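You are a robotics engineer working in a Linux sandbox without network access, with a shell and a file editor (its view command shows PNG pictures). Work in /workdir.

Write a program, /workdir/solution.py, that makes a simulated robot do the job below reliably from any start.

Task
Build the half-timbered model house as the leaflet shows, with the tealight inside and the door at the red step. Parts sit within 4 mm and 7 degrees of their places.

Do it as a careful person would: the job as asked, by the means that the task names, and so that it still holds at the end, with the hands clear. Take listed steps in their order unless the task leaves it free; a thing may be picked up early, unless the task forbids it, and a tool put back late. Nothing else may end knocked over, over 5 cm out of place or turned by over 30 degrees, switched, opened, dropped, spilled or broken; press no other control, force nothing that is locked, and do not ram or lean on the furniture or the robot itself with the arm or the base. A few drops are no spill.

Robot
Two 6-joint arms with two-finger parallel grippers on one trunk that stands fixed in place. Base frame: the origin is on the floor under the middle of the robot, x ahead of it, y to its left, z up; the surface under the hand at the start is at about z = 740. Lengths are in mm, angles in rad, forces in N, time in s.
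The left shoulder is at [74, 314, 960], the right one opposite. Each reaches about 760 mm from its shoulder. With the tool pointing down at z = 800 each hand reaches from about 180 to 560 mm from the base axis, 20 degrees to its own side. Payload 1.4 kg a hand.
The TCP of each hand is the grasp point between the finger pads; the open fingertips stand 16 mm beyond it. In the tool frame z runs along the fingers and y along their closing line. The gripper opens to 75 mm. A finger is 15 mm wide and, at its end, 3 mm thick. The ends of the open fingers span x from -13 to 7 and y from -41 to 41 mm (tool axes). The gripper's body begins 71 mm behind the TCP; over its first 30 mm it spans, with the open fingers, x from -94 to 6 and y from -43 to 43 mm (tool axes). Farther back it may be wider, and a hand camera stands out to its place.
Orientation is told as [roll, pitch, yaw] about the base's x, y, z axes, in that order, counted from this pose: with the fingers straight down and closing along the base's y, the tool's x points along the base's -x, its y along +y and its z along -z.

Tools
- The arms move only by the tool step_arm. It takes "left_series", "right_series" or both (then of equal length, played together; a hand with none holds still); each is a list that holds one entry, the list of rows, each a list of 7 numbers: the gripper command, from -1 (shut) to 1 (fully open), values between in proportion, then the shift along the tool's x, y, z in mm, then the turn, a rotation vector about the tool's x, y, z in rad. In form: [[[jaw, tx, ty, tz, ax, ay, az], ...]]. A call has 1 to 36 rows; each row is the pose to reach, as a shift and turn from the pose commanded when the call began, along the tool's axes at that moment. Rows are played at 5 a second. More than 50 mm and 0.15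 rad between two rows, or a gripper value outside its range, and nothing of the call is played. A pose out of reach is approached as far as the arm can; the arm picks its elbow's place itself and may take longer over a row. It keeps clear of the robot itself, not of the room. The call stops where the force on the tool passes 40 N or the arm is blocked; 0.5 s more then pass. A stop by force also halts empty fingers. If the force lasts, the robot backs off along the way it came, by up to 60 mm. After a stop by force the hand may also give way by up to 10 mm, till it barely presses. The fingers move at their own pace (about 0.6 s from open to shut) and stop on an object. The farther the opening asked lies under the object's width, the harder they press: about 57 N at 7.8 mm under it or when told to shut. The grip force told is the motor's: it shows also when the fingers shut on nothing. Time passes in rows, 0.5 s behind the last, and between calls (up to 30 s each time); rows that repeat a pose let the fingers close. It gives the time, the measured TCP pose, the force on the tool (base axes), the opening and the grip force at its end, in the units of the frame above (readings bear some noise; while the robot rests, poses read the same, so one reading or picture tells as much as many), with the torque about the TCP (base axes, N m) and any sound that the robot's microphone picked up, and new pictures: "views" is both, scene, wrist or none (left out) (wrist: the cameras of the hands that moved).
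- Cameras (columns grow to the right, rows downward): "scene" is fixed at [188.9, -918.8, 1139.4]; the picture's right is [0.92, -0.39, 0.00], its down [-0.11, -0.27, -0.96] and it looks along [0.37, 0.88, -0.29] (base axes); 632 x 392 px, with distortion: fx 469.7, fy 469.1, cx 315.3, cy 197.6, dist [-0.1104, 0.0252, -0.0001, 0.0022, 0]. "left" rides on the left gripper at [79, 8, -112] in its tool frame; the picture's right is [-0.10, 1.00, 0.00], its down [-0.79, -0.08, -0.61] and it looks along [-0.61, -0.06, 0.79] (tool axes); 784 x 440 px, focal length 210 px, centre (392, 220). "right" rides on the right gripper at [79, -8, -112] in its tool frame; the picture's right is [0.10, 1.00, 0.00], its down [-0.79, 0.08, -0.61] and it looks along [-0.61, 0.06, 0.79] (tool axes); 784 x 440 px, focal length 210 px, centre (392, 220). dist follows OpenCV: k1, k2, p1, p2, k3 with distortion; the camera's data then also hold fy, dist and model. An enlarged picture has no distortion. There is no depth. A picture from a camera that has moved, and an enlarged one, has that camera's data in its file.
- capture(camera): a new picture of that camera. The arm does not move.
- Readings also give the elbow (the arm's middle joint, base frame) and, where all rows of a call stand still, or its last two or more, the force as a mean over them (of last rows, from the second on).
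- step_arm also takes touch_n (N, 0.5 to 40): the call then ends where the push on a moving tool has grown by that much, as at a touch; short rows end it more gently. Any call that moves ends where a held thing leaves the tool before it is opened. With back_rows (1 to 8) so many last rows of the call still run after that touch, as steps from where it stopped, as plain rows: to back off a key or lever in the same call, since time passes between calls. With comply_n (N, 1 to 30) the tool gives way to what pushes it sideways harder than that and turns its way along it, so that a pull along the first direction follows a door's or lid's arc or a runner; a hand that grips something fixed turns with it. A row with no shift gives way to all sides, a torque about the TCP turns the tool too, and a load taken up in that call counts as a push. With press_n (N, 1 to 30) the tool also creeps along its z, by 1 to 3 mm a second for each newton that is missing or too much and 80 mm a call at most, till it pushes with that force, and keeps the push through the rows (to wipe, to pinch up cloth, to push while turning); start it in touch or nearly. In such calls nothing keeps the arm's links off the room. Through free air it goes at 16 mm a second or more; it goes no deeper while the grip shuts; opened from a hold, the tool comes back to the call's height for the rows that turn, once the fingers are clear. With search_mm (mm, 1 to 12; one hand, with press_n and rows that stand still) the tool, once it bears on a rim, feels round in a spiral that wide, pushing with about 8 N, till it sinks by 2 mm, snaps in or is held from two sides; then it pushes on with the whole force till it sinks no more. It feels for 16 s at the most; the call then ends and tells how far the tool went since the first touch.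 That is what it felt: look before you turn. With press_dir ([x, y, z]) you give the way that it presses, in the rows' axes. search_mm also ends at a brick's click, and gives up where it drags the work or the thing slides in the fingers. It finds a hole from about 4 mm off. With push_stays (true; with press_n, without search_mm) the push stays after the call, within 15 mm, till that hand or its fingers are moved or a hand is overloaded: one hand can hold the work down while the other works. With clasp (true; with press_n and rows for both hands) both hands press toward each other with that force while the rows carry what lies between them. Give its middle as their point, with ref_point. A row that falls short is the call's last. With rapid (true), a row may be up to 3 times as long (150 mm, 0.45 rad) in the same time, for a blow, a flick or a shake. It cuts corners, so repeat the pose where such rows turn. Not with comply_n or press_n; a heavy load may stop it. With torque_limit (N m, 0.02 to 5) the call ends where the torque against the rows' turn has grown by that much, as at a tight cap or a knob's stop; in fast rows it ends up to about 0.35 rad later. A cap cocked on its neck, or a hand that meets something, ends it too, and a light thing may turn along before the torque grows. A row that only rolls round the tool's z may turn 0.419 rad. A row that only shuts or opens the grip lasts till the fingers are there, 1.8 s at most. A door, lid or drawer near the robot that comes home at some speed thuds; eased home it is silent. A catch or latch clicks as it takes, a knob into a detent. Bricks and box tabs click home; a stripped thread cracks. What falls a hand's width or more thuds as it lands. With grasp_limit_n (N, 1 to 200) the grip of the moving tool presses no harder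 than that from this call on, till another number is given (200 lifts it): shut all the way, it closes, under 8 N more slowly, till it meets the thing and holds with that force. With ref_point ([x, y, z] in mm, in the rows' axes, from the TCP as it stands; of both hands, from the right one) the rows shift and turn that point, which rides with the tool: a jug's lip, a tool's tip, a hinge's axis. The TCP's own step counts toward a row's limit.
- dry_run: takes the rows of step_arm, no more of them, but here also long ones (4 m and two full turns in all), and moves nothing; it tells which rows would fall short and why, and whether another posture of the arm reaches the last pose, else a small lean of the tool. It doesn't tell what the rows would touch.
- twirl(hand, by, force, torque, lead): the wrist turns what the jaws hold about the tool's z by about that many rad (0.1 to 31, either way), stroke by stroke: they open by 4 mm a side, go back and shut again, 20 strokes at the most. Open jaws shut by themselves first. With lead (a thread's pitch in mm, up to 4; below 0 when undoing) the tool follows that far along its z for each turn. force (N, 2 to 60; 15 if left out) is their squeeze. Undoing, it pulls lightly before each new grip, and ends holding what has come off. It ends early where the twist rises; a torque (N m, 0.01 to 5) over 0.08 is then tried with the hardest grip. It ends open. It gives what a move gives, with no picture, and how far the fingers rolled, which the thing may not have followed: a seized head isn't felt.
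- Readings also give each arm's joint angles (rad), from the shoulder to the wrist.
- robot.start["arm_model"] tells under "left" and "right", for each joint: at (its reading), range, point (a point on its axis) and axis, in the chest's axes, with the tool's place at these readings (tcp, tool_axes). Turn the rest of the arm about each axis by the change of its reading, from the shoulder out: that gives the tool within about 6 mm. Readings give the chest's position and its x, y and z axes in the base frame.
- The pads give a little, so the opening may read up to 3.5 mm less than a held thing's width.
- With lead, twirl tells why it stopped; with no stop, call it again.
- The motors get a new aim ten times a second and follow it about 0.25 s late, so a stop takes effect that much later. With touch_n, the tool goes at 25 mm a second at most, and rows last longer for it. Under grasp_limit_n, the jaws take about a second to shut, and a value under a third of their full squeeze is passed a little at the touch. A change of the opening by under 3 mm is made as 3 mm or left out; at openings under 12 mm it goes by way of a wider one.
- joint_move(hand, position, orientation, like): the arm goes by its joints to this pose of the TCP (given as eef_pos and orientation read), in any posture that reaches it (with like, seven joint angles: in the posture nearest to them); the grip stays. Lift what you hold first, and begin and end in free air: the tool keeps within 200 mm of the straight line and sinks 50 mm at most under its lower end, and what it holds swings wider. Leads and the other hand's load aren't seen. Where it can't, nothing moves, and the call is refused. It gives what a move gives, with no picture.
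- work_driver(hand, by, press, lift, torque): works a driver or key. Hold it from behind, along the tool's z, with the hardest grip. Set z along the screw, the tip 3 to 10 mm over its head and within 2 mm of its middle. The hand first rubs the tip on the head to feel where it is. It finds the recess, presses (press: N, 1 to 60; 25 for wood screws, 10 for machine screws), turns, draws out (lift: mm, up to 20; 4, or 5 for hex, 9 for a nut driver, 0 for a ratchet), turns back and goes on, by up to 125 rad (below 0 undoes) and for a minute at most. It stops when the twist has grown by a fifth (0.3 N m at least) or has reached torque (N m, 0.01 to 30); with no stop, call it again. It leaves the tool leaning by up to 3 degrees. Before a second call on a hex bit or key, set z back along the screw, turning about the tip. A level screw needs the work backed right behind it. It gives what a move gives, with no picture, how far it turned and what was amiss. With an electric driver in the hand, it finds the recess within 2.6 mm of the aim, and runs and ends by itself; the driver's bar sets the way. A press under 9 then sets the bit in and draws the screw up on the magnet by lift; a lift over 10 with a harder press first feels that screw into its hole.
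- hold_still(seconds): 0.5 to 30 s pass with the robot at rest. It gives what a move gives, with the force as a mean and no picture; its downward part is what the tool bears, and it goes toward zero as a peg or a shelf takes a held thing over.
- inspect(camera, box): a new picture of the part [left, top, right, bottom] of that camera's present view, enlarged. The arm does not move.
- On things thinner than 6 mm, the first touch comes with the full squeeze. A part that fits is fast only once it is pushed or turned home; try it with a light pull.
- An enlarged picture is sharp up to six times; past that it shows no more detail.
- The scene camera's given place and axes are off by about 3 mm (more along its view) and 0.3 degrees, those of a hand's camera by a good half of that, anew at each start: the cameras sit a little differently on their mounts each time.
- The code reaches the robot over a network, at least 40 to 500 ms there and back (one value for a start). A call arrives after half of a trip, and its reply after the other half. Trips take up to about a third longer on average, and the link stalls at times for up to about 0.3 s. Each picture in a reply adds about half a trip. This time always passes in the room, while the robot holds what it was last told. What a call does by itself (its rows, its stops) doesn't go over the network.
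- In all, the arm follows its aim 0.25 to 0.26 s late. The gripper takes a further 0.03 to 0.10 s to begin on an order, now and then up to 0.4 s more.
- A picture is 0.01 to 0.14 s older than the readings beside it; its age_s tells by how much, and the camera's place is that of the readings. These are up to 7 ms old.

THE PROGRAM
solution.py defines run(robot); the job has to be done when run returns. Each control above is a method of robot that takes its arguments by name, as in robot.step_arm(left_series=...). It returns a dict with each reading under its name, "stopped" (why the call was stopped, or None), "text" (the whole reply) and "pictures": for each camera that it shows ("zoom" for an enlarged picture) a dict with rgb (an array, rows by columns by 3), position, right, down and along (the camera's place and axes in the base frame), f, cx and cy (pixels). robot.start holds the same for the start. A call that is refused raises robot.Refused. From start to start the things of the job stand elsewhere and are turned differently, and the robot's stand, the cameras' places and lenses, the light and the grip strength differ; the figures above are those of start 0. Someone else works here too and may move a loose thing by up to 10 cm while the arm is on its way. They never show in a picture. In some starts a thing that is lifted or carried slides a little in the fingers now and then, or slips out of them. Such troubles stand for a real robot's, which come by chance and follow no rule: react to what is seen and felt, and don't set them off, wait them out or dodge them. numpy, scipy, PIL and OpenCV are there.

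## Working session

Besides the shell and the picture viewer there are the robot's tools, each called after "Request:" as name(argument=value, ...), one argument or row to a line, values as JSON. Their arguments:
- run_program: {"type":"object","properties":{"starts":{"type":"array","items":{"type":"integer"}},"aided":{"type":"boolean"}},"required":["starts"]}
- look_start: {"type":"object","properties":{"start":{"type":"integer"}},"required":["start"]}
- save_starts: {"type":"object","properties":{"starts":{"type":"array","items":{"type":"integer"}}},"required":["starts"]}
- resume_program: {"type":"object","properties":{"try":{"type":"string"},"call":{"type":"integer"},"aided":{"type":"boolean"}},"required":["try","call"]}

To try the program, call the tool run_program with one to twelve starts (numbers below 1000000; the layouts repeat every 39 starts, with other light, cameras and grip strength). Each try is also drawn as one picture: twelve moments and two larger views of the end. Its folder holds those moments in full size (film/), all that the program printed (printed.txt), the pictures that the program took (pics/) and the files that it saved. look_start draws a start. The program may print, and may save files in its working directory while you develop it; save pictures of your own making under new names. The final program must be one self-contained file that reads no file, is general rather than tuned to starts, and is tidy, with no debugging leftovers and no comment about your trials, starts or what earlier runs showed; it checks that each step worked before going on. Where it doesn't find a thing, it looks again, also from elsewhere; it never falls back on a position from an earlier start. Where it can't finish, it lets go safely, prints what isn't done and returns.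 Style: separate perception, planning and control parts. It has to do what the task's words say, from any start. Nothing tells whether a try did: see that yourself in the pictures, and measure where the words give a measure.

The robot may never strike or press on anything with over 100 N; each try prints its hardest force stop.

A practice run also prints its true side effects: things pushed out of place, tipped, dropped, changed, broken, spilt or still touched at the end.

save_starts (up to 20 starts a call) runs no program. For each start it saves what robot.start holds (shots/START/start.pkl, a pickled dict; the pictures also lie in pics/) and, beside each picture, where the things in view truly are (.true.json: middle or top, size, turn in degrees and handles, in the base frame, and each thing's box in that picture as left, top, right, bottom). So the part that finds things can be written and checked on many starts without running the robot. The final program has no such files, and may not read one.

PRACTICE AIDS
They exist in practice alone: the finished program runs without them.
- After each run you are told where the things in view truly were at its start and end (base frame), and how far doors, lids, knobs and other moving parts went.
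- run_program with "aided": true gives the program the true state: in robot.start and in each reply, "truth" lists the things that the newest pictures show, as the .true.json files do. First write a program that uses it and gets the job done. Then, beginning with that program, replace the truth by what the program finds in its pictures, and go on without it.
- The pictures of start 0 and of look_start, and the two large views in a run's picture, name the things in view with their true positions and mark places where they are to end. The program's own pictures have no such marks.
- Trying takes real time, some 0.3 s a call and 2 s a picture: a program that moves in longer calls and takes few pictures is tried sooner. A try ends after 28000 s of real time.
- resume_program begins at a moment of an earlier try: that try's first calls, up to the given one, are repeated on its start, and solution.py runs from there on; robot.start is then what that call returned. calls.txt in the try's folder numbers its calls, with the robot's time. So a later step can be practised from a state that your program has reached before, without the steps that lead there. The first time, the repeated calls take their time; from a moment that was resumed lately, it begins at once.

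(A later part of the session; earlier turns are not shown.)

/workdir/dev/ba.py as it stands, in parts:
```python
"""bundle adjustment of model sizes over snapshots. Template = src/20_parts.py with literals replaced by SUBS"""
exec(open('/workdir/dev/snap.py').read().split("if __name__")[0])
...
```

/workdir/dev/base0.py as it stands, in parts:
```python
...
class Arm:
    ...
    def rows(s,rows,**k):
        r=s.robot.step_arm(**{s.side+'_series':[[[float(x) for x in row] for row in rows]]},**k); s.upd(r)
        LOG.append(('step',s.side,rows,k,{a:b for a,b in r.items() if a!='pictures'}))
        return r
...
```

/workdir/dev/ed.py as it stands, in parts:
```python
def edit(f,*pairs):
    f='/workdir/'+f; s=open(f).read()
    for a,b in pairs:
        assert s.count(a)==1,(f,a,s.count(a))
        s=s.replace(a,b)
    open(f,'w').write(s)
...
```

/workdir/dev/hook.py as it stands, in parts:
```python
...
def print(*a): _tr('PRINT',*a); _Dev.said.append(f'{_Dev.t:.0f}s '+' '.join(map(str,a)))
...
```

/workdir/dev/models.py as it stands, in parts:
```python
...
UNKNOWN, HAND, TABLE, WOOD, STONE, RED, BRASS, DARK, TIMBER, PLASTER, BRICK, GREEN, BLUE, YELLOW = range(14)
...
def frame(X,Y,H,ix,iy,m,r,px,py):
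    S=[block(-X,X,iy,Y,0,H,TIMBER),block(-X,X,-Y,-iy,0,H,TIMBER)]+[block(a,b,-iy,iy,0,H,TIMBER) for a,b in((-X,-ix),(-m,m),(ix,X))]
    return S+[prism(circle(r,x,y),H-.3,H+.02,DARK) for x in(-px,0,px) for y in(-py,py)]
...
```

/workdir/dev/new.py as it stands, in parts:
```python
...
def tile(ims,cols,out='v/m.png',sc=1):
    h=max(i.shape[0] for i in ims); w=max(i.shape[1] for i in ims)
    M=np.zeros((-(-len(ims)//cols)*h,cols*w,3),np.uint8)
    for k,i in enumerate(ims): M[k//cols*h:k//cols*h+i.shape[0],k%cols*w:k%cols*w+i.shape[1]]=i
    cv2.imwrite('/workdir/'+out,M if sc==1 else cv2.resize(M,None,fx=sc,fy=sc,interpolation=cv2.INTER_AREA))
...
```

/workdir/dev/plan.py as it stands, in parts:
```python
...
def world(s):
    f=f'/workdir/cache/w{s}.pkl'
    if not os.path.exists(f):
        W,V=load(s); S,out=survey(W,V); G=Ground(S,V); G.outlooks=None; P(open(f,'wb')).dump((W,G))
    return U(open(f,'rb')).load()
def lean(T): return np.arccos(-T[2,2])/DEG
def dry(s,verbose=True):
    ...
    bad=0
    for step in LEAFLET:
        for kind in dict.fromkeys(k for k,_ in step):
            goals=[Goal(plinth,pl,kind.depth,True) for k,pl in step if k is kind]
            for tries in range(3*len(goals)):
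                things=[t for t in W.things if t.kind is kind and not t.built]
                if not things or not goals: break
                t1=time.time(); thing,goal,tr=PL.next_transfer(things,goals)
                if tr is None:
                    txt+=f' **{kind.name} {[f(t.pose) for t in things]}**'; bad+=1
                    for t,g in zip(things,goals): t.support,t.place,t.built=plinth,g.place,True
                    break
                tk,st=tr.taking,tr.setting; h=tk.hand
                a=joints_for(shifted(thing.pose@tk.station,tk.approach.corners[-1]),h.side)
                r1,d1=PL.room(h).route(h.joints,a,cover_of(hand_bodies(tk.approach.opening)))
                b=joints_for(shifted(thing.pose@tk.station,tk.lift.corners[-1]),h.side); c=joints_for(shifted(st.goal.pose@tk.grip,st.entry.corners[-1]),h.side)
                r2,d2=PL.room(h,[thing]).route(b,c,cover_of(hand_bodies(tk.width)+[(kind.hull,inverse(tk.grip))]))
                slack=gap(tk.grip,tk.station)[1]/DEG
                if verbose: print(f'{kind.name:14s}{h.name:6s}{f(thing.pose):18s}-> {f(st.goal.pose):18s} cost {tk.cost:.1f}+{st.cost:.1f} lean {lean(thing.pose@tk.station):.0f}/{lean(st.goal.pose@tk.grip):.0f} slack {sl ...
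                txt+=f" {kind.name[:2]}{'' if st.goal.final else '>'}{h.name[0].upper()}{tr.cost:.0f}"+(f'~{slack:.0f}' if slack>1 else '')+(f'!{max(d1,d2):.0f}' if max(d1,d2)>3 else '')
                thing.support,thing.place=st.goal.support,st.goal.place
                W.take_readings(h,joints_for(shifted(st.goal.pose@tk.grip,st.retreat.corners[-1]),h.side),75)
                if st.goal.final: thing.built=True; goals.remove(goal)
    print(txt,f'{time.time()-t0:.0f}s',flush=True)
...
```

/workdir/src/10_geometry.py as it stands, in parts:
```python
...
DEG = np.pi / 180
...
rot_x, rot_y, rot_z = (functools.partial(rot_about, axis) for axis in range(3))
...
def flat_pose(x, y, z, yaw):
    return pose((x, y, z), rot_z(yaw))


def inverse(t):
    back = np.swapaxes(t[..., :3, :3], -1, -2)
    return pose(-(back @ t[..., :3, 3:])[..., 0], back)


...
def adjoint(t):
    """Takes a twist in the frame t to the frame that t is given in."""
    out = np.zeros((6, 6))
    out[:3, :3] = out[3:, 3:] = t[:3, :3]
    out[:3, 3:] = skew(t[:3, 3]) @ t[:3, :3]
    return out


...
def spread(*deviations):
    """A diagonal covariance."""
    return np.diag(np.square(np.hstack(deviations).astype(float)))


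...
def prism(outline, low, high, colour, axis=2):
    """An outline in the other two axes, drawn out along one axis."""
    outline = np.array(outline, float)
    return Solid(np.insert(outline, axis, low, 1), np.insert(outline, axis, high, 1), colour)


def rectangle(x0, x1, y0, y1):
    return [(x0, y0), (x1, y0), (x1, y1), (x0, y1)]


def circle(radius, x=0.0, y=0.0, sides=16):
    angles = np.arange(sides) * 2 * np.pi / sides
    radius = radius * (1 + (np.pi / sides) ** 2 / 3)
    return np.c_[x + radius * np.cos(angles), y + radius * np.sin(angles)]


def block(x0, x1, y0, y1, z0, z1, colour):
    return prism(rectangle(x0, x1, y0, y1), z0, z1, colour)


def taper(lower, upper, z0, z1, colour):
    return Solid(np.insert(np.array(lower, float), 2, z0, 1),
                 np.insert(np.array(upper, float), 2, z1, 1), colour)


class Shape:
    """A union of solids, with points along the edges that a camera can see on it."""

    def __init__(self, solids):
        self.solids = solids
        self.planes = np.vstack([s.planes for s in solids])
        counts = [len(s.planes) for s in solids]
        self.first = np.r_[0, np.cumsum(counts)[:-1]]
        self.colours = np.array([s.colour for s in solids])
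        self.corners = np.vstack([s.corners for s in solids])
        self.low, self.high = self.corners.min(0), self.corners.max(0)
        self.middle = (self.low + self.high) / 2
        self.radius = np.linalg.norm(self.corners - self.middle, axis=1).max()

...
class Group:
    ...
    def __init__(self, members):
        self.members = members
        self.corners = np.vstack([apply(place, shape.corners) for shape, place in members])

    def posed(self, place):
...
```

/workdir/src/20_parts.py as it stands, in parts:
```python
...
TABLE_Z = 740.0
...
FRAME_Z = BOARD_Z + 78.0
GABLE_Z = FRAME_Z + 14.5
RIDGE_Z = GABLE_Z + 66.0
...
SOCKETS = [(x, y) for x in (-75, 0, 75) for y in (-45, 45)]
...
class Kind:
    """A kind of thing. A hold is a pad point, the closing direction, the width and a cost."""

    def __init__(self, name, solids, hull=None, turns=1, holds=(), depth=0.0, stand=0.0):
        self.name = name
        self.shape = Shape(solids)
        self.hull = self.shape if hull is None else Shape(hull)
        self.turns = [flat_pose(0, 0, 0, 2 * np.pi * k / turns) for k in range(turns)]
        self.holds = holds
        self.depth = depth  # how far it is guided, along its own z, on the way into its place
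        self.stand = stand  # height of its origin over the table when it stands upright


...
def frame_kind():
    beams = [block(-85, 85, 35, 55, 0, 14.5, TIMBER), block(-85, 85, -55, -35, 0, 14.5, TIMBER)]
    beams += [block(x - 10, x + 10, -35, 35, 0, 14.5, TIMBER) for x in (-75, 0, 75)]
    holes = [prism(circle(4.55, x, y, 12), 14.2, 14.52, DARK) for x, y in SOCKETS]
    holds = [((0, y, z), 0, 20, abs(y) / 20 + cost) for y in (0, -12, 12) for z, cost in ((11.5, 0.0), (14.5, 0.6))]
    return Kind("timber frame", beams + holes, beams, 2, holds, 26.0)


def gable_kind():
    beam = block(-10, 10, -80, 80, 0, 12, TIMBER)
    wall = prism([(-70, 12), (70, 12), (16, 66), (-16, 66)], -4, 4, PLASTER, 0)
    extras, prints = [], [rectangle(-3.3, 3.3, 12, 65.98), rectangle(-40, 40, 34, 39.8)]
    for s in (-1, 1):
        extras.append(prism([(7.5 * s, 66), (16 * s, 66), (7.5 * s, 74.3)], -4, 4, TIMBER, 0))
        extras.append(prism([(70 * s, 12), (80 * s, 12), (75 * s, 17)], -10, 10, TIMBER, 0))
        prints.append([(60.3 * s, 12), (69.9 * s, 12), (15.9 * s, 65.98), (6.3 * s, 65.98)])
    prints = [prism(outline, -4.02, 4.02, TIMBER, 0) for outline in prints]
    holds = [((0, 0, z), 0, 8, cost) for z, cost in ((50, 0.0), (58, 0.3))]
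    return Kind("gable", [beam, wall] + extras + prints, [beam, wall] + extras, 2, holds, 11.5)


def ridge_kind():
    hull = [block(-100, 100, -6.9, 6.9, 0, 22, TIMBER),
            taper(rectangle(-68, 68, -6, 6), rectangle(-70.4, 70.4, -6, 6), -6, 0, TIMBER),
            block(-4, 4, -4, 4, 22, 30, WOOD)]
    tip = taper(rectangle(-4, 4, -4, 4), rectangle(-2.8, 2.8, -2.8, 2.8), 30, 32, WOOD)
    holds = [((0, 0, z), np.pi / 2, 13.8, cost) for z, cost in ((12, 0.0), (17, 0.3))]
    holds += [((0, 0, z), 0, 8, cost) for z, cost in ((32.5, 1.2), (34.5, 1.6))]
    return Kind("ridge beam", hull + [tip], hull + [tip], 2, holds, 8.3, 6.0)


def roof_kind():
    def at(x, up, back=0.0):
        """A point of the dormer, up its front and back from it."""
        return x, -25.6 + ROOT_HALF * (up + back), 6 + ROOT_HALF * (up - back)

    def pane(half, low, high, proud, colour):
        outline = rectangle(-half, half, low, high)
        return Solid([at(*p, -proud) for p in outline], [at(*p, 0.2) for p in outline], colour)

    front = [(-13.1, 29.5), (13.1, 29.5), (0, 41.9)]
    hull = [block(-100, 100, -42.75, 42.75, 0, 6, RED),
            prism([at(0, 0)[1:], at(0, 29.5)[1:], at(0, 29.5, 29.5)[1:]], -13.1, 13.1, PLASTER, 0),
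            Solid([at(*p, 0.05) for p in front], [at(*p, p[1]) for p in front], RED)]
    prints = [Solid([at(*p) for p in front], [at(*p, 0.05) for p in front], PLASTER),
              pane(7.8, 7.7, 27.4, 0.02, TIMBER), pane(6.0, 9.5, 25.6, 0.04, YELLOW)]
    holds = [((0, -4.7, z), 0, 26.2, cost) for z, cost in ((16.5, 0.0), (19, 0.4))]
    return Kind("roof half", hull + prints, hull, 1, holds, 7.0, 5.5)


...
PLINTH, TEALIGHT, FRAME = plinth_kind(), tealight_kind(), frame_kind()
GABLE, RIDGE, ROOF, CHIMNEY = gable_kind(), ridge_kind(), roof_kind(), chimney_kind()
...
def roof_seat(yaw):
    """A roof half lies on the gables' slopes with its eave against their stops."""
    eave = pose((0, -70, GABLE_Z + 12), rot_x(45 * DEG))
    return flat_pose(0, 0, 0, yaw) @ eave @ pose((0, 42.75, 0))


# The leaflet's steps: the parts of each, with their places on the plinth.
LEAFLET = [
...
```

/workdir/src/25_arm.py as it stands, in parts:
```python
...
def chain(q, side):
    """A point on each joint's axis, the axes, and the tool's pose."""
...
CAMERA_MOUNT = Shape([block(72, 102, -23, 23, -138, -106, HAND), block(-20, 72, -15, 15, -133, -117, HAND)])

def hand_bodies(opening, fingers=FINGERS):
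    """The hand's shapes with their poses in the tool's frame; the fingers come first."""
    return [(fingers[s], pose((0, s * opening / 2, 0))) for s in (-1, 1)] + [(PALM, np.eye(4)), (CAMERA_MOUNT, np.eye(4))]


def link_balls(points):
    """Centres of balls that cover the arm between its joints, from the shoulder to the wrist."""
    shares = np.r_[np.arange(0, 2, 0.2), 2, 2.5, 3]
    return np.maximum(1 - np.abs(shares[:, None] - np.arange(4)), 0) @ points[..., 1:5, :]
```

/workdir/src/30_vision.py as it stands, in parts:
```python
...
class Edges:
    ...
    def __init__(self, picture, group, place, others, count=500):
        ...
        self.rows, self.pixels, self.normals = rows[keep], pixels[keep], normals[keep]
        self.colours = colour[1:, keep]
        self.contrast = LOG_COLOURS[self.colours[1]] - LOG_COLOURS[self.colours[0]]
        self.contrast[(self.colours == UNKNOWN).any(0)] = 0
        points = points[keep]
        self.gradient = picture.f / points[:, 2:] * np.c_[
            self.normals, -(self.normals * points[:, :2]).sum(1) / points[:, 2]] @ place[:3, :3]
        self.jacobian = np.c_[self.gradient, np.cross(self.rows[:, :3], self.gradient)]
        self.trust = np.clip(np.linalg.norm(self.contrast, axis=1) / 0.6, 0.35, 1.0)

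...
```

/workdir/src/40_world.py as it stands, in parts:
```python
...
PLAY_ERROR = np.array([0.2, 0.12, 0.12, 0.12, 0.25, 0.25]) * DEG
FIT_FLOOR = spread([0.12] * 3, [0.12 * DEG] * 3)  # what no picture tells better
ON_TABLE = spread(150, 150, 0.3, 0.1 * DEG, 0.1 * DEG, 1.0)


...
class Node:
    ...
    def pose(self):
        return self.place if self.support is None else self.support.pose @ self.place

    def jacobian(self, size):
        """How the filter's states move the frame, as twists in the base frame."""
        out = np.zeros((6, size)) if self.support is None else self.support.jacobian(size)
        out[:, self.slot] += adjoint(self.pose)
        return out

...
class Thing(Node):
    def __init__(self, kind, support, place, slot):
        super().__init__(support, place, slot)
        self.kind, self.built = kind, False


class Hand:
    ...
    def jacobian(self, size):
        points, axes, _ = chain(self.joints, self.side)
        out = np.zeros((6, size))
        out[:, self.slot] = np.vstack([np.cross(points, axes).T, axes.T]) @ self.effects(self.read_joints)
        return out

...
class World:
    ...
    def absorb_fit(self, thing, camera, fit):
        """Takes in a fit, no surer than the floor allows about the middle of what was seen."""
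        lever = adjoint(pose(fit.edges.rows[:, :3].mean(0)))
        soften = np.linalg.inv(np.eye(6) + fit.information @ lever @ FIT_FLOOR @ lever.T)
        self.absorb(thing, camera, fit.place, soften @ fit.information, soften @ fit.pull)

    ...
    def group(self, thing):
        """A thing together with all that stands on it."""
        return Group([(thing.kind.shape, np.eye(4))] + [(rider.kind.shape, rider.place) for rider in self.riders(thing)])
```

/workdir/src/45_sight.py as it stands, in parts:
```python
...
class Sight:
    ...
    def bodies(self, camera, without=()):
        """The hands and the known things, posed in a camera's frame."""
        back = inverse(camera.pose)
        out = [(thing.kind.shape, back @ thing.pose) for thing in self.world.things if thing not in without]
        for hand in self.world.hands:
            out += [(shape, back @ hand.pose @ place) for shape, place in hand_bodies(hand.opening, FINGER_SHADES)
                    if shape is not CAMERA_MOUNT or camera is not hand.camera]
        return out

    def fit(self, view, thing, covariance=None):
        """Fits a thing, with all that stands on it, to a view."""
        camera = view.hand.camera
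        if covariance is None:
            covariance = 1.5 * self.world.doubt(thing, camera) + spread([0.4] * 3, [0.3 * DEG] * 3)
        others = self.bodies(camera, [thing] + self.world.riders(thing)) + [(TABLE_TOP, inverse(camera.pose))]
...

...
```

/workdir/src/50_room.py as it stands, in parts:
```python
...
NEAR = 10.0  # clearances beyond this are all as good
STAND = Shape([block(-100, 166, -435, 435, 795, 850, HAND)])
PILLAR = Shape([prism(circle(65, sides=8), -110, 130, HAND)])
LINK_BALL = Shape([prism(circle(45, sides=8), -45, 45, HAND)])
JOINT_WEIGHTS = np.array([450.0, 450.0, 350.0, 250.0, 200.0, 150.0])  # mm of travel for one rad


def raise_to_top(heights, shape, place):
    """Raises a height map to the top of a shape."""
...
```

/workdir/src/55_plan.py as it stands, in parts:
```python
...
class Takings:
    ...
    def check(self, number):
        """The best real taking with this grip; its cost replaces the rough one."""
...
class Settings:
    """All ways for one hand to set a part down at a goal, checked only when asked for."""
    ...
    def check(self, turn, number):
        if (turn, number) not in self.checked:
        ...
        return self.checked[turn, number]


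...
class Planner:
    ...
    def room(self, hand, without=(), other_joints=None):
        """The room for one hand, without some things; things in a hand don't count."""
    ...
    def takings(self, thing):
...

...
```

```bash
cd /workdir && cat dev/ed.py && cp -r src /tmp/src_015 && cat > /tmp/e1.py <<'E'
exec(open('dev/ed.py').read())
edit('src/20_parts.py',
("GABLE_Z = FRAME_Z + 14.5","GABLE_Z = FRAME_Z + 15.0"),
("""    def __init__(self, name, solids, hull=None, turns=1, holds=(), depth=0.0, stand=0.0):
        self.name = name
        self.shape = Shape(solids)
""","""    def __init__(self, name, solids, hull=None, turns=1, holds=(), depth=0.0, stand=0.0, weight=0.2):
        self.name, self.weight = name, weight
        self.shape = Shape(solids, round_about_z=turns > 4)
"""),
("""    beams = [block(-85, 85, 35, 55, 0, 14.5, TIMBER), block(-85, 85, -55, -35, 0, 14.5, TIMBER)]
    beams += [block(x - 10, x + 10, -35, 35, 0, 14.5, TIMBER) for x in (-75, 0, 75)]
    holes = [prism(circle(4.55, x, y, 12), 14.2, 14.52, DARK) for x, y in SOCKETS]
""","""    beams = [block(-85, 85, 35, 55, 0, 14.8, TIMBER), block(-85, 85, -55, -35, 0, 14.8, TIMBER)]
    beams += [block(x - 10, x + 10, -35, 35, 0, 14.8, TIMBER) for x in (-75, 0, 75)]
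    holes = [prism(circle(4.75, x, y, 12), 14.5, 14.82, DARK) for x, y in SOCKETS]
"""),
("beams, 2, holds, 26.0)","beams, 2, holds, 25.0, weight=0.7)"),
("[rectangle(-3.3, 3.3, 12, 65.98), rectangle(-40, 40, 34, 39.8)]","[rectangle(-3.6, 3.6, 12, 65.98), rectangle(-40, 40, 34, 39.8)]"),
("prism([(7.5 * s, 66), (16 * s, 66), (7.5 * s, 74.3)], -4, 4, TIMBER, 0)","prism([(7.7 * s, 66), (16 * s, 66), (7.7 * s, 74.1)], -4, 4, TIMBER, 0)"),
("prism([(70 * s, 12), (80 * s, 12), (75 * s, 17)], -10, 10, TIMBER, 0)","prism([(70.7 * s, 12), (80 * s, 12), (76.3 * s, 17.6)], -6, 6, TIMBER, 0)"),
("2, holds, 11.5)","2, holds, 10.0, weight=0.45)"),
("taper(rectangle(-68, 68, -6, 6), rectangle(-70.4, 70.4, -6, 6), -6, 0, TIMBER),\n            block(-4, 4, -4, 4, 22, 30, WOOD)]",
 "taper(rectangle(-69, 69, -6.8, 6.8), rectangle(-70.4, 70.4, -6.8, 6.8), -6, 0, TIMBER),\n            block(-3.8, 3.8, -3.8, 3.8, 22, 31.7, WOOD)]"),
("    tip = taper(rectangle(-4, 4, -4, 4), rectangle(-2.8, 2.8, -2.8, 2.8), 30, 32, WOOD)\n",""),
("holds += [((0, 0, z), 0, 8, cost)","holds += [((0, 0, z), 0, 7.6, cost)"),
("""Kind("ridge beam", hull + [tip], hull + [tip], 2, holds, 8.3, 6.0)""","""Kind("ridge beam", hull, hull, 2, holds, 8.1, 6.0, 0.45)"""),
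("(0, 41.9)]","(0, 41.6)]"),
("block(-100, 100, -42.75, 42.75, 0, 6, RED),","block(-100, 100, -42.95, 42.95, 0, 6, RED),"),
("""for p in front], RED)]
    prints""","""for p in front], RED)]
    hull += [block(x - 4, x + 4, -26, 26, -5, 0, WOOD) for x in (-65.5, 65.5)]
    prints"""),
("hull, 1, holds, 7.0, 5.5)","hull, 1, holds, 7.5, 5.0, 0.7)"),
("""    eave = pose((0, -70, GABLE_Z + 12), rot_x(45 * DEG))
    return flat_pose(0, 0, 0, yaw) @ eave @ pose((0, 42.75, 0))""","""    eave = pose((0, -70.3, GABLE_Z + 11.7), rot_x(45 * DEG))
    return flat_pose(0, 0, 0, yaw) @ eave @ pose((0, 42.95, 0))"""),
("""# The leaflet's steps""","""# The parts that a part rests on, and the points on them that decide where it goes.
CARRIERS = {
    GABLE: (FRAME, [(x, y, 15) for x, y in SOCKETS]),
    RIDGE: (GABLE, [(0, 0, 66)]),
    ROOF: (GABLE, [(0, 0, 45)]),
    CHIMNEY: (RIDGE, [(-4, 0, 28), (4, 0, 28)]),
}
ENTRY_SHIFTS = {ROOF: (0.0, 2.2)}  # where the way in lies beside the place itself

# The leaflet's steps"""),
)
edit('src/10_geometry.py',
("""    def __init__(self, solids):
        self.solids = solids
""","""    def __init__(self, solids, round_about_z=False):
        self.solids, self.round_about_z = solids, round_about_z
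"""),
("""        self.members = members
""","""        self.members = members
        self.round_about_z = all(shape.round_about_z for shape, _ in members)
"""))
edit('src/30_vision.py',
("""        self.trust = np.clip(""","""        self.jacobian[:, 5] *= not group.round_about_z
        self.trust = np.clip("""))
edit('src/50_room.py',
("STAND = Shape([block(-100, 166, -435, 435, 795, 850, HAND)])\n",""),
("LINK_BALL = Shape([prism(circle(45, sides=8), -45, 45, HAND)])\n",""))
edit('src/25_arm.py',
("""

def hand_bodies(""","""LINK_BALL = Shape([prism(circle(45, sides=8), -45, 45, HAND)])
STAND = Shape([block(-100, 166, -435, 435, 795, 850, HAND)])


def hand_bodies("""))
edit('src/40_world.py',
("FIT_FLOOR = spread([0.12] * 3, [0.12 * DEG] * 3)  # what no picture tells better\n",
 "FIT_FLOOR = spread([0.12] * 3, [0.12 * DEG] * 3)  # what no picture tells better\nRANGE_FLOOR = 0.005  # likewise for a distance from the camera, as a share of it\n"),
("""        lever = adjoint(pose(fit.edges.rows[:, :3].mean(0)))
        soften = np.linalg.inv(np.eye(6) + fit.information @ lever @ FIT_FLOOR @ lever.T)
""","""        middle = fit.edges.rows[:, :3].mean(0)
        lever, ray = adjoint(pose(middle)), np.r_[RANGE_FLOOR * (middle - inverse(fit.place)[:3, 3]), 0, 0, 0]
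        soften = np.linalg.inv(np.eye(6) + fit.information @ lever @ (FIT_FLOOR + np.outer(ray, ray)) @ lever.T)
"""),
("self.kind, self.built = kind, False","self.kind, self.seat = kind, None  # its goal, once it is built in\n\n    @property\n    def built(self):\n        return self.seat is not None"),
)
edit('src/45_sight.py',
('''"""The hands and the known things, posed in a camera's frame."""''','''"""The robot and the known things, posed in a camera's frame."""'''),
("""                    if shape is not CAMERA_MOUNT or camera is not hand.camera]
        return out
""","""                    if shape is not CAMERA_MOUNT or camera is not hand.camera]
            out += [(LINK_BALL, back @ pose(centre)) for centre in link_balls(chain(hand.joints, hand.side)[0])[:-2]]
        return out + [(STAND, back)]
"""))
E
python3 /tmp/e1.py; sed -i 's/t.support,t.place,t.built=plinth,g.place,True/t.support,t.place,t.seat=plinth,g.place,g/; s/if st.goal.final: thing.built=True; goals.remove(goal)/if st.goal.final: thing.seat=st.goal; goals.remove(goal)/; s/    return U(open(f,.rb.)).load()/    W,G=U(open(f,"rb")).load()\n    for t in W.things: t.__dict__.pop("built",0); t.seat=None\n    return W,G/' dev/plan.py; ls cache; cat dev/new.py; for s in 0 1 2 3 4 5 6 7 8 9 10 11 12; do echo $s; done | xargs -P2 -n1 sh -c 'python3 dev/plan.py $0 $0 | head -1' 2>&1 | cut -c1-260
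```

```text
def edit(f,*pairs):
    f='/workdir/'+f; s=open(f).read()
    for a,b in pairs:
        assert s.count(a)==1,(f,a,s.count(a))
        s=s.replace(a,b)
    open(f,'w').write(s)
def swap(f,start,end,new):
    """replaces from the line holding start up to (not including) the line holding end"""
    f='/workdir/'+f; s=open(f).read(); assert s.count(start)==1,(start,s.count(start)); i=s.rfind('\n',0,s.index(start))+1
    j=len(s) if end is None else s.rfind('\n',0,s.index(end,i+len(start)))+1
    open(f,'w').write(s[:i]+new+s[j:])
w0.pkl
w1.pkl
w10.pkl
w11.pkl
w12.pkl
w13.pkl
w14.pkl
w15.pkl
w16.pkl
w17.pkl
w18.pkl
w19.pkl
w2.pkl
w20.pkl
w21.pkl
w22.pkl
w23.pkl
w24.pkl
w25.pkl
w3.pkl
w4.pkl
w5.pkl
w6.pkl
w7.pkl
w8.pkl
w9.pkl
import os; os.environ['OPENBLAS_NUM_THREADS']='1'
import sys,pickle,glob,time,json
import numpy as np; np.set_printoptions(suppress=True,linewidth=180,precision=2)
for f in sorted(glob.glob('/workdir/src/*.py')): exec(compile(open(f).read(),f,'exec'))
def show(pic,sc=1):
    im=cv2.resize(pic.rgb[...,::-1],None,fx=sc,fy=sc,interpolation=cv2.INTER_CUBIC); return (255*(im/255.)**0.7).astype(np.uint8)
def draw(im,e,sc=1):
    if e is None: return im
    for p,k in zip(e.pixels,getattr(e,'match',np.ones(len(e.pixels)))):
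        cv2.circle(im,tuple(int(v) for v in np.rint(((p+.5)*sc-.5)*8)),5,(0,255,0) if k>.5 else (255,0,255),-1,cv2.LINE_AA,3)
    return im
def tile(ims,cols,out='v/m.png',sc=1):
    h=max(i.shape[0] for i in ims); w=max(i.shape[1] for i in ims)
    M=np.zeros((-(-len(ims)//cols)*h,cols*w,3),np.uint8)
    for k,i in enumerate(ims): M[k//cols*h:k//cols*h+i.shape[0],k%cols*w:k%cols*w+i.shape[1]]=i
    cv2.imwrite('/workdir/'+out,M if sc==1 else cv2.resize(M,None,fx=sc,fy=sc,interpolation=cv2.INTER_AREA))
cv2.setNumThreads(1)
0: (399,57,151)->(321,34,-179) 0.8s | teL3 coL0 coL0 coL0 coL0 waL0 waL0 plL1 plL1 brL0 brL0 wiL1 doL1 tiR0 gaR1 gaR1 riL2 roR1 roL2 chR1 4s
1: (468,72,-84)->(340,74,-12) 0.6s | teL3 coL0 coL0 coL0 coL0 waL0 waL0 plL1 plL1 brL0 brL1 wiL1 doL1 tiL0 gaR1 gaR2 riL2 roR0 roL2 chR1 4s
Traceback (most recent call last):
  File "/workdir/dev/plan.py", line 50, in <module>
    for s in sys.argv[1:]: dry(int(s),len(sys.argv)==2)
                           ~~~^^^^^^^^^^^^^^^^^^^^^^^^^
  File "/workdir/dev/plan.py", line 48, in dry
    print(txt,f'{time.time()-t0:.0f}s',flush=True)
    ~~~~~^^^^^^^^^^^^^^^^^^^^^^^^^^^^^^^^^^^^^^^^^
BrokenPipeError: [Errno 32] Broken pipe
Exception ignored on flushing sys.stdout:
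BrokenPipeError: [Errno 32] Broken pipe
Traceback (most recent call last):
  File "/workdir/dev/plan.py", line 50, in <module>
    for s in sys.argv[1:]: dry(int(s),len(sys.argv)==2)
                           ~~~^^^^^^^^^^^^^^^^^^^^^^^^^
  File "/workdir/dev/plan.py", line 48, in dry
    print(txt,f'{time.time()-t0:.0f}s',flush=True)
    ~~~~~^^^^^^^^^^^^^^^^^^^^^^^^^^^^^^^^^^^^^^^^^
BrokenPipeError: [Errno 32] Broken pipe
Exception ignored on flushing sys.stdout:
BrokenPipeError: [Errno 32] Broken pipe
3: (420,5,-83)->(321,20,-2) 0.8s | teL3 coL0 coL0 coL0 coL0 waL0 waL0 plL1 plL1 brL0 brL0 wiL1 doL1 tiR0 gaR0 gaR2 riL2 roR1 **roof half ['(709,314,-158)']** **chimney ['(672,-37,73)']** 4s
2: (449,59,-30)->(335,-5,4) 0.7s | teL2 coL0 coL0 coL0 coL0 waL0 waL0 plL1 plL1 brL0 brL0 wiL1 doL1 tiR0 gaR1 **gable ['(727,-449,-8)']** riL3 roL2 roR3 chR1 5s
Traceback (most recent call last):
  File "/workdir/dev/plan.py", line 50, in <module>
    for s in sys.argv[1:]: dry(int(s),len(sys.argv)==2)
                           ~~~^^^^^^^^^^^^^^^^^^^^^^^^^
  File "/workdir/dev/plan.py", line 48, in dry
    print(txt,f'{time.time()-t0:.0f}s',flush=True)
    ~~~~~^^^^^^^^^^^^^^^^^^^^^^^^^^^^^^^^^^^^^^^^^
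BrokenPipeError: [Errno 32] Broken pipe
Exception ignored on flushing sys.stdout:
BrokenPipeError: [Errno 32] Broken pipe
Traceback (most recent call last):
  File "/workdir/dev/plan.py", line 50, in <module>
    for s in sys.argv[1:]: dry(int(s),len(sys.argv)==2)
                           ~~~^^^^^^^^^^^^^^^^^^^^^^^^^
  File "/workdir/dev/plan.py", line 48, in dry
    print(txt,f'{time.time()-t0:.0f}s',flush=True)
    ~~~~~^^^^^^^^^^^^^^^^^^^^^^^^^^^^^^^^^^^^^^^^^
BrokenPipeError: [Errno 32] Broken pipe
Exception ignored on flushing sys.stdout:
BrokenPipeError: [Errno 32] Broken pipe
4: (456,-27,-85)->(301,-12,-98) 0.7s | **tealight ['(635,147,-76)']** coL0 coL0 coL0 coL0 waL0 waL0 plL1 plL1 brL1 brL1 wiL1 doL1 tiR0 gaR1 gaR7~45 riR2 roR1 ro>L2!44 roR2 chR1 4s
5: (356,12,72)->(333,23,5) 0.7s | teL1 coL0 coL0 coL0 coL0 waL0 waL0 plL1 plL1 brL0 brL0 wiL1 doL1 tiR0 gaR0 gaR1 riR1 roR1 roL1!22 chR0 4s
Traceback (most recent call last):
  File "/workdir/dev/plan.py", line 50, in <module>
    for s in sys.argv[1:]: dry(int(s),len(sys.argv)==2)
                           ~~~^^^^^^^^^^^^^^^^^^^^^^^^^
  File "/workdir/dev/plan.py", line 48, in dry
    print(txt,f'{time.time()-t0:.0f}s',flush=True)
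    ~~~~~^^^^^^^^^^^^^^^^^^^^^^^^^^^^^^^^^^^^^^^^^
BrokenPipeError: [Errno 32] Broken pipe
Exception ignored on flushing sys.stdout:
BrokenPipeError: [Errno 32] Broken pipe
Traceback (most recent call last):
  File "/workdir/dev/plan.py", line 50, in <module>
    for s in sys.argv[1:]: dry(int(s),len(sys.argv)==2)
                           ~~~^^^^^^^^^^^^^^^^^^^^^^^^^
  File "/workdir/dev/plan.py", line 48, in dry
    print(txt,f'{time.time()-t0:.0f}s',flush=True)
    ~~~~~^^^^^^^^^^^^^^^^^^^^^^^^^^^^^^^^^^^^^^^^^
BrokenPipeError: [Errno 32] Broken pipe
Exception ignored on flushing sys.stdout:
BrokenPipeError: [Errno 32] Broken pipe
6: (436,16,-95)->(327,27,-172) 0.7s | teL4 coL0 coL0 coL0 coL0 waL0 waL0 plL1 plL1 brL0 brL0 wiL1 doL1 tiR0 gaR1 gaR6~45 riR1 roR0 ro>L2 roL1 chR0 4s
7: (437,-89,26)->(322,-57,-10) 0.7s | teR3 coL0 coL0 coL0 coL1 waL0 waL0 plL1 plL1 brL0 brL1 wiL1 doL1 tiR0 gaR0 gaR3~15 riR2 roR0 roL2!27 chR0 4s
Traceback (most recent call last):
  File "/workdir/dev/plan.py", line 50, in <module>
    for s in sys.argv[1:]: dry(int(s),len(sys.argv)==2)
                           ~~~^^^^^^^^^^^^^^^^^^^^^^^^^
  File "/workdir/dev/plan.py", line 48, in dry
    print(txt,f'{time.time()-t0:.0f}s',flush=True)
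    ~~~~~^^^^^^^^^^^^^^^^^^^^^^^^^^^^^^^^^^^^^^^^^
BrokenPipeError: [Errno 32] Broken pipe
Exception ignored on flushing sys.stdout:
BrokenPipeError: [Errno 32] Broken pipe
Traceback (most recent call last):
  File "/workdir/dev/plan.py", line 50, in <module>
    for s in sys.argv[1:]: dry(int(s),len(sys.argv)==2)
                           ~~~^^^^^^^^^^^^^^^^^^^^^^^^^
  File "/workdir/dev/plan.py", line 48, in dry
    print(txt,f'{time.time()-t0:.0f}s',flush=True)
    ~~~~~^^^^^^^^^^^^^^^^^^^^^^^^^^^^^^^^^^^^^^^^^
BrokenPipeError: [Errno 32] Broken pipe
Exception ignored on flushing sys.stdout:
BrokenPipeError: [Errno 32] Broken pipe
8: (378,-23,15)->(339,-29,0) 0.7s | teL3 coL0 coL0 coL0 coL0 waL0 waL0 plL1 plL1 brL0 brL0 wiL1 doL1 tiR0 gaR0 gaR0 riL1 roR0 roL1 chR1 4s
9: (428,125,-8)->(375,118,-7) 0.6s | teL2 coL0 coL0 coL0 coL0 waL0 waL0 plL1 plL1 brL0 brL1 wiL1 doL1 tiR0 gaR1 **gable ['(727,-109,178)']** riL4~15 roR1 roL1 chR1 4s
Traceback (most recent call last):
  File "/workdir/dev/plan.py", line 50, in <module>
    for s in sys.argv[1:]: dry(int(s),len(sys.argv)==2)
                           ~~~^^^^^^^^^^^^^^^^^^^^^^^^^
  File "/workdir/dev/plan.py", line 48, in dry
    print(txt,f'{time.time()-t0:.0f}s',flush=True)
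    ~~~~~^^^^^^^^^^^^^^^^^^^^^^^^^^^^^^^^^^^^^^^^^
BrokenPipeError: [Errno 32] Broken pipe
Exception ignored on flushing sys.stdout:
BrokenPipeError: [Errno 32] Broken pipe
Traceback (most recent call last):
  File "/workdir/dev/plan.py", line 50, in <module>
    for s in sys.argv[1:]: dry(int(s),len(sys.argv)==2)
                           ~~~^^^^^^^^^^^^^^^^^^^^^^^^^
  File "/workdir/dev/plan.py", line 48, in dry
    print(txt,f'{time.time()-t0:.0f}s',flush=True)
    ~~~~~^^^^^^^^^^^^^^^^^^^^^^^^^^^^^^^^^^^^^^^^^
BrokenPipeError: [Errno 32] Broken pipe
Exception ignored on flushing sys.stdout:
BrokenPipeError: [Errno 32] Broken pipe
10: (463,-91,-94)->(349,-97,-27) 0.6s | teL2 coL0 coL0 coL1 coL3!9 waL0 waL0 plL1 plR1 brL0 brR1 wiR1 doL1 tiR0 gaR0 gaR1 riR2 roR0 **roof half ['(769,177,37)']** chR0 4s
11: (373,-45,107)->(306,55,108) 0.7s | teL2 coL0 coL0!5 coL0 coL0 waL0 waL0 plL1 plL1 brL0 brL1 wiL1 doL1 tiR0 gaR0 gaR0 riR3 roL1 ro>R2 roL2 chR1 5s
Traceback (most recent call last):
  File "/workdir/dev/plan.py", line 50, in <module>
    for s in sys.argv[1:]: dry(int(s),len(sys.argv)==2)
                           ~~~^^^^^^^^^^^^^^^^^^^^^^^^^
  File "/workdir/dev/plan.py", line 48, in dry
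    print(txt,f'{time.time()-t0:.0f}s',flush=True)
    ~~~~~^^^^^^^^^^^^^^^^^^^^^^^^^^^^^^^^^^^^^^^^^
BrokenPipeError: [Errno 32] Broken pipe
Exception ignored on flushing sys.stdout:
BrokenPipeError: [Errno 32] Broken pipe
Traceback (most recent call last):
  File "/workdir/dev/plan.py", line 50, in <module>
    for s in sys.argv[1:]: dry(int(s),len(sys.argv)==2)
                           ~~~^^^^^^^^^^^^^^^^^^^^^^^^^
  File "/workdir/dev/plan.py", line 48, in dry
    print(txt,f'{time.time()-t0:.0f}s',flush=True)
    ~~~~~^^^^^^^^^^^^^^^^^^^^^^^^^^^^^^^^^^^^^^^^^
BrokenPipeError: [Errno 32] Broken pipe
Exception ignored on flushing sys.stdout:
BrokenPipeError: [Errno 32] Broken pipe
12: (347,1,-107)->(323,-1,-176) 0.7s | teL2 coL0 coL0 coL0 coL0 waL0 waL0 plL1 plL1 brL0 brL0 wiL1 doL1 tiR0 gaR0 gaR1 riL1 roL2 ro>R1 roR0 chR1 5s
Traceback (most recent call last):
  File "/workdir/dev/plan.py", line 50, in <module>
    for s in sys.argv[1:]: dry(int(s),len(sys.argv)==2)
                           ~~~^^^^^^^^^^^^^^^^^^^^^^^^^
  File "/workdir/dev/plan.py", line 48, in dry
    print(txt,f'{time.time()-t0:.0f}s',flush=True)
    ~~~~~^^^^^^^^^^^^^^^^^^^^^^^^^^^^^^^^^^^^^^^^^
BrokenPipeError: [Errno 32] Broken pipe
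Exception ignored on flushing sys.stdout:
BrokenPipeError: [Errno 32] Broken pipe
```

```bash
cd /workdir && cat > dev/all.sh <<'E'
#!/bin/bash
# dev/all.sh N...: planning dry runs, only the notable items
cd /workdir; a=(); b=(); i=0; for s in "$@"; do ((i++%2)) && b+=($s) || a+=($s); done
(python3 dev/plan.py ${a[@]} - > /tmp/pa.txt 2>&1 & python3 dev/plan.py ${b[@]} - > /tmp/pb.txt 2>&1; wait)
cat /tmp/pa.txt /tmp/pb.txt | sort -n | sed -E 's/ [a-z]{2}[LR][0-3]( |$)/ /g;s/ [a-z]{2}[LR][0-3]( |$)/ /g;s/ [a-z]{2}[LR][0-3]( |$)/ /g;s/ [0-9.]+s \|/ |/' | cut -c1-220
E
chmod +x dev/all.sh; sed -i 's/for s in sys.argv\[1:\]: dry(int(s),len(sys.argv)==2)/for s in sys.argv[1:]: s=="-" or dry(int(s),len(sys.argv)==2)/' dev/plan.py
cat > /tmp/map.py <<'E'
exec(open('/workdir/dev/plan.py').read().split("def lean")[0])
ims=[]
for s in sys.argv[1:]:
    W,G=world(int(s)); PL=Planner(W,G)
    H=G.heights.copy(); K=H*0+TABLE_Z
    for t in W.things: raise_to_top(K,t.kind.hull,t.pose)
    im=np.dstack([np.clip((K-740)*6,0,255)+0,np.where(G.inland>0,70,0),np.clip((H-740)*1.5+60*(H>740),0,255)]).astype(np.uint8)
    im=cv2.resize(im[250:70:-1,360:50:-1],None,fx=2,fy=2,interpolation=cv2.INTER_NEAREST); cv2.putText(im,s,(5,350),0,.7,(255,255,255),2)
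    for y in (300,-300): cv2.circle(im,(int((360-(y+1000)/5)*2),int((250-360/5)*2)),int(700/2.5),(200,200,200))
    ims.append(im)
tile(ims,2)
E
python3 /tmp/map.py 2 3 4 9 10 7; dev/all.sh $(seq 13 25)
```

```text
13: (356,4,-160)->(343,20,-171) | plL1 gaR5~15 4s
14: (475,-27,-94)->(475,-27,-94) | **plaster panel ['(501,263,-91)', '(498,155,-91)']** tiL5~30 gaR6~45 **ridge beam ['(591,-118,91)']** **roof half ['(633,258,-97)']** 8s
15: (469,18,-90)->(426,3,-76) | plL1 gaR1 ri>L3 **roof half ['(649,307,104)']** 6s
16: (377,-117,-164)->(302,41,101) | coL0!3 doL1 tiR0!3 **roof half ['(739,153,-88)']** 5s
17: (427,-4,99)->(321,20,-179) | plL1 gaR7~45 5s
18: (471,110,-89)->(418,98,-77) | plL1 gaR0 **roof half ['(768,447,11)']** 4s
19: (315,-31,18)->(324,-18,-9) | plL1 gaR1 **chimney ['(774,-319,74)']** 4s
20: (500,-78,-91)->(340,-52,-101) | plL1 brL3~3 tiR0!7 ro>R1 **roof half ['(705,162,-98)']** 5s
21: (264,91,-98)->(264,91,-98) | plL1 ga>R5~30 roR4 roL7~45 5s
22: (371,-99,-34)->(305,-49,-8) | plL1 gaR5~30 ro>R1 **roof half ['(755,233,-153)']** 4s
23: (464,5,-92)->(422,-6,-108) | **plaster panel ['(489,301,-97)', '(475,194,-97)']** riR2 **roof half ['(624,-251,-88)']** 6s
24: (406,153,177)->(343,139,173) | plL1 gaR1 **roof half ['(762,398,-52)']** 4s
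25: (438,-8,-177)->(339,48,111) | coL0!5 brL1 **roof half ['(655,-287,-85)']** 5s
```

View /workdir/v/m.png

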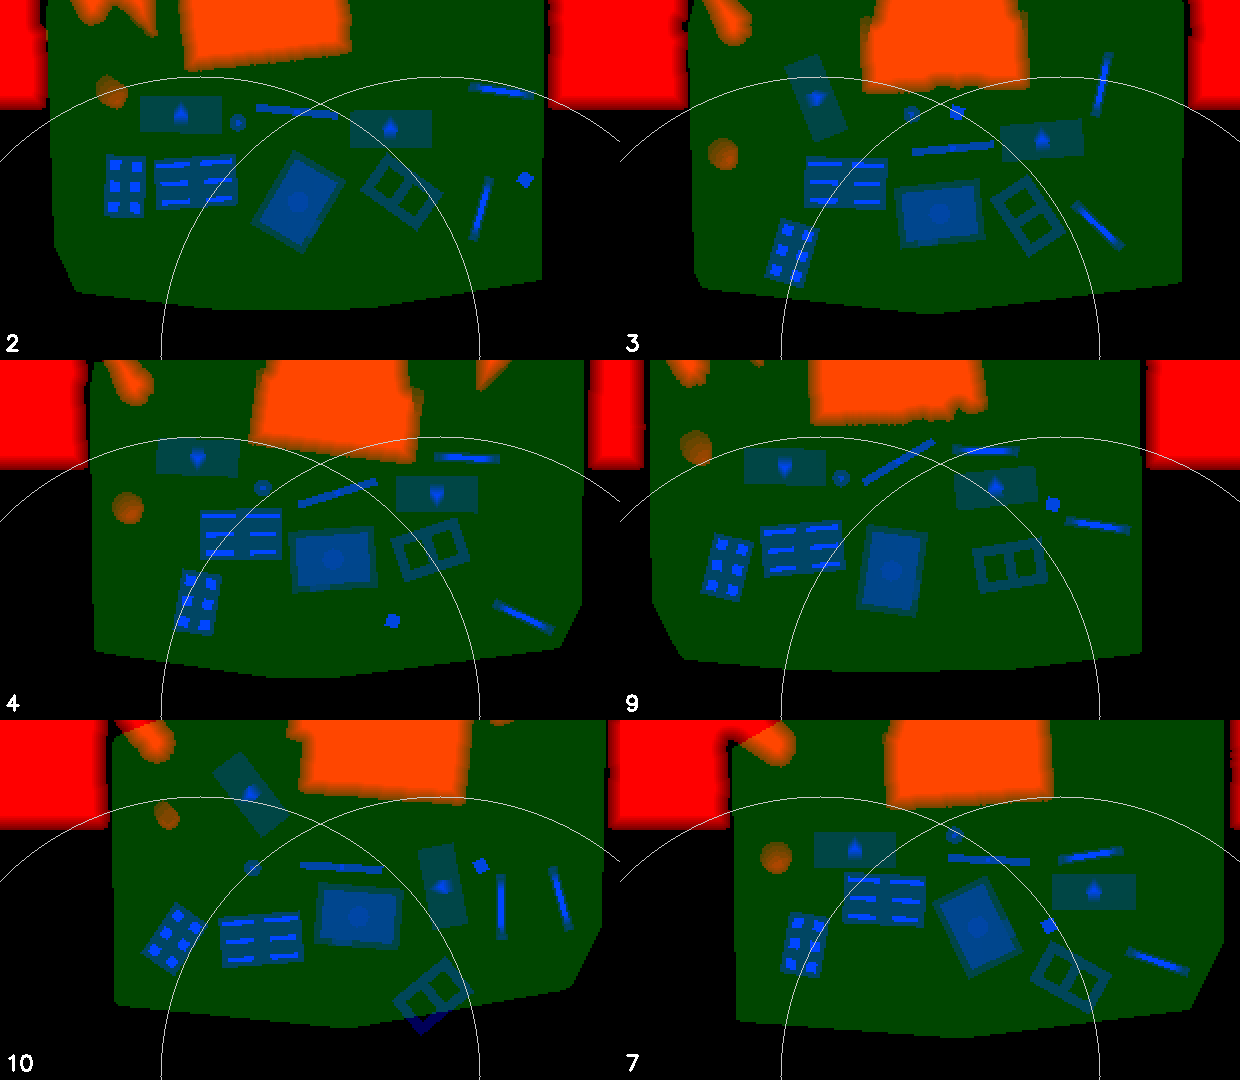

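```bash
cd /workdir && cat > /tmp/e2.py <<'E'
exec(open('dev/ed.py').read())
edit('dev/plan.py',("                if tr is None:\n","""                if tr is None:
                    if verbose:
                        for t in things:
                            for tk in PL.takings(t):
                                ok=np.flatnonzero(np.isfinite(tk.costs)); good=[k for k in ok[:80] if np.isfinite(tk.check(k).cost)]
                                print('  FAIL',kind.name,f(t.pose),tk.room.hand.name,'rough',len(ok),'approach',sum(np.isfinite(x.approach.cost) for x in tk.checked.values()),'good',[(int(k),round(tk.costs[k],1)) for k in good][:6],end=' ')
                                for g in goals:
                                    S=Settings(tk.room,kind,g); ok=np.argwhere(np.isfinite(S.costs))[:80]; good=[int(k) for u,k in ok if np.isfinite(S.check(u,k).cost)]
                                    print('set',len(ok),sum(np.isfinite(x.entry.cost) for x in S.checked.values()),good[:8],end=' ')
                                print()
"""))
E
python3 /tmp/e2.py; for s in 2 3 4 9 10 14 15 16 18 19 20 22 23 24 25; do echo $s; done | xargs -P2 -n1 sh -c 'python3 dev/plan.py $0 | grep FAIL | sed "s/^/$0/;s/np.float64//g" > /tmp/f$0.txt'; for s in 2 3 4 9 10 14 15 16 18 19 20 22 23 24 25; do grep -v 'rough 0 .*set 0' /tmp/f$s.txt | cut -c1-200; done
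```

```text
2  FAIL gable (727,-449,-8) left rough 0 approach 0 good [] set 34 34 [0, 1, 2, 3, 4, 5, 6, 7] 
2  FAIL gable (727,-449,-8) right rough 1 approach 0 good [] set 34 34 [15, 16, 17, 18, 19, 20, 21, 22] 
3  FAIL roof half (709,314,-158) left rough 2 approach 1 good [(47, (5.3))] set 32 28 [5, 6, 7, 8, 9, 20, 21, 22] 
3  FAIL roof half (709,314,-158) right rough 0 approach 0 good [] set 4 4 [0, 1, 30, 31] 
3  FAIL chimney (672,-37,73) left rough 0 approach 0 good [] set 56 56 [0, 1, 2, 3, 4, 5, 6, 30] 
3  FAIL chimney (672,-37,73) right rough 0 approach 0 good [] set 76 72 [15, 16, 17, 18, 19, 20, 30, 31] 
4  FAIL tealight (635,147,-76) left rough 18 approach 0 good [] set 80 65 [21, 22, 23, 24, 50, 51, 52, 53] 
4  FAIL tealight (635,147,-76) right rough 0 approach 0 good [] set 80 67 [7, 8, 9, 21, 22, 23, 24, 37] 
9  FAIL gable (727,-109,178) left rough 0 approach 0 good [] set 80 80 [0, 1, 2, 3, 4, 5, 6, 7] 
9  FAIL gable (727,-109,178) right rough 2 approach 2 good [] set 24 24 [15, 16, 17, 18, 19, 20, 45, 46] 
10  FAIL roof half (769,177,37) left rough 0 approach 0 good [] set 33 33 [5, 6, 7, 8, 9, 20, 21, 22] 
10  FAIL roof half (769,177,37) right rough 0 approach 0 good [] set 6 6 [0, 1, 30, 31, 32] 
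14  FAIL plaster panel (501,263,-91) left rough 213 approach 75 good [(1, (3.0)), (2, (1.6)), (3, (0.9)), (4, (0.5)), (5, (0.3)), (6, (0.2))] set 80 0 [] set 48 0 [] 
14  FAIL plaster panel (501,263,-91) right rough 0 approach 0 good [] set 74 2 [48, 33] set 80 3 [49, 79, 109] 
14  FAIL plaster panel (498,155,-91) left rough 156 approach 61 good [(3, (0.8)), (4, (0.5)), (5, (0.3)), (6, (0.2)), (7, (0.1)), (19, (2.9))] set 80 0 [] set 48 0 [] 
14  FAIL plaster panel (498,155,-91) right rough 12 approach 11 good [(18, (3.9)), (48, (5.6)), (76, (3.1)), (77, (2.5)), (78, (6.5)), (106, (3.3))] set 74 2 [48, 33] set 80 3 [49, 79, 109] 
14  FAIL ridge beam (591,-118,91) left rough 0 approach 0 good [] set 52 46 [0, 1, 2, 3, 24, 25, 30, 31] 
14  FAIL ridge beam (591,-118,91) right rough 18 approach 0 good [] set 40 40 [15, 16, 17, 18, 19, 45, 46, 47] 
14  FAIL roof half (633,258,-97) left rough 8 approach 4 good [(20, (0.9)), (48, (1.0)), (49, (0.8)), (50, (1.4))] set 0 0 [] 
15  FAIL roof half (649,307,104) left rough 8 approach 3 good [(33, (1.1)), (34, (0.8))] set 2 2 [0, 30] 
15  FAIL roof half (649,307,104) right rough 0 approach 0 good [] set 2 2 [0, 30] 
16  FAIL roof half (739,153,-88) left rough 2 approach 1 good [(47, (2.7))] set 8 8 [0, 1, 30, 31, 32, 33] 
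16  FAIL roof half (739,153,-88) right rough 0 approach 0 good [] set 4 4 [0, 1, 30, 31] 
18  FAIL roof half (768,447,11) left rough 0 approach 0 good [] set 4 4 [0, 1, 30, 31] 
19  FAIL chimney (774,-319,74) left rough 0 approach 0 good [] set 52 52 [0, 1, 2, 3, 4, 5, 30, 31] 
19  FAIL chimney (774,-319,74) right rough 0 approach 0 good [] set 80 72 [15, 16, 17, 18, 19, 20, 21, 30] 
20  FAIL roof half (705,162,-98) left rough 4 approach 1 good [(48, (1.9))] set 2 2 [0, 30] 
20  FAIL roof half (705,162,-98) right rough 0 approach 0 good [] set 8 6 [0, 1, 30, 31, 32] 
22  FAIL roof half (755,233,-153) left rough 0 approach 0 good [] set 28 24 [5, 6, 7, 8, 20, 21, 22, 23] 
22  FAIL roof half (755,233,-153) right rough 0 approach 0 good [] set 6 6 [0, 1, 30, 31, 32] 
23  FAIL plaster panel (489,301,-97) left rough 196 approach 70 good [(3, (1.9)), (4, (1.0)), (5, (0.4)), (6, (0.2)), (7, (0.1)), (8, (0.2))] set 80 0 [] set 80 0 [] 
23  FAIL plaster panel (489,301,-97) right rough 1 approach 0 good [] set 80 14 [19, 48, 49, 79, 108, 109, 169, 4] set 80 17 [20, 21, 49, 50, 79, 80, 109, 110] 
23  FAIL plaster panel (475,194,-97) left rough 169 approach 64 good [(3, (0.9)), (4, (0.5)), (5, (0.3)), (6, (0.2)), (7, (0.1)), (8, (0.2))] set 80 0 [] set 80 0 [] 
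23  FAIL plaster panel (475,194,-97) right rough 12 approach 2 good [(168, (7.1)), (288, (4.2))] set 80 14 [19, 48, 49, 79, 108, 109, 169, 4] set 80 17 [20, 21, 49, 50, 79, 80, 109, 110] 
23  FAIL roof half (624,-251,-88) left rough 0 approach 0 good [] set 2 2 [0, 30] 
23  FAIL roof half (624,-251,-88) right rough 8 approach 5 good [(20, (0.5)), (47, (1.4)), (48, (1.0)), (49, (0.8)), (50, (0.9))] set 5 2 [0, 30] 
24  FAIL roof half (762,398,-52) left rough 0 approach 0 good [] set 38 32 [0, 1, 5, 6, 7, 8, 9, 21] 
25  FAIL roof half (655,-287,-85) left rough 0 approach 0 good [] set 12 6 [0, 1, 30, 31, 32] 
25  FAIL roof half (655,-287,-85) right rough 6 approach 3 good [(47, (1.4)), (48, (1.0)), (49, (0.8))] set 2 2 [0, 30] 
```

```bash
cd /workdir && sed -i 's/tile(ims,2)/tile(ims,3,sc=.7)/' /tmp/map.py && python3 /tmp/map.py 14 15 16 18 20 23 25 21 19
```

```text
(no output)
```

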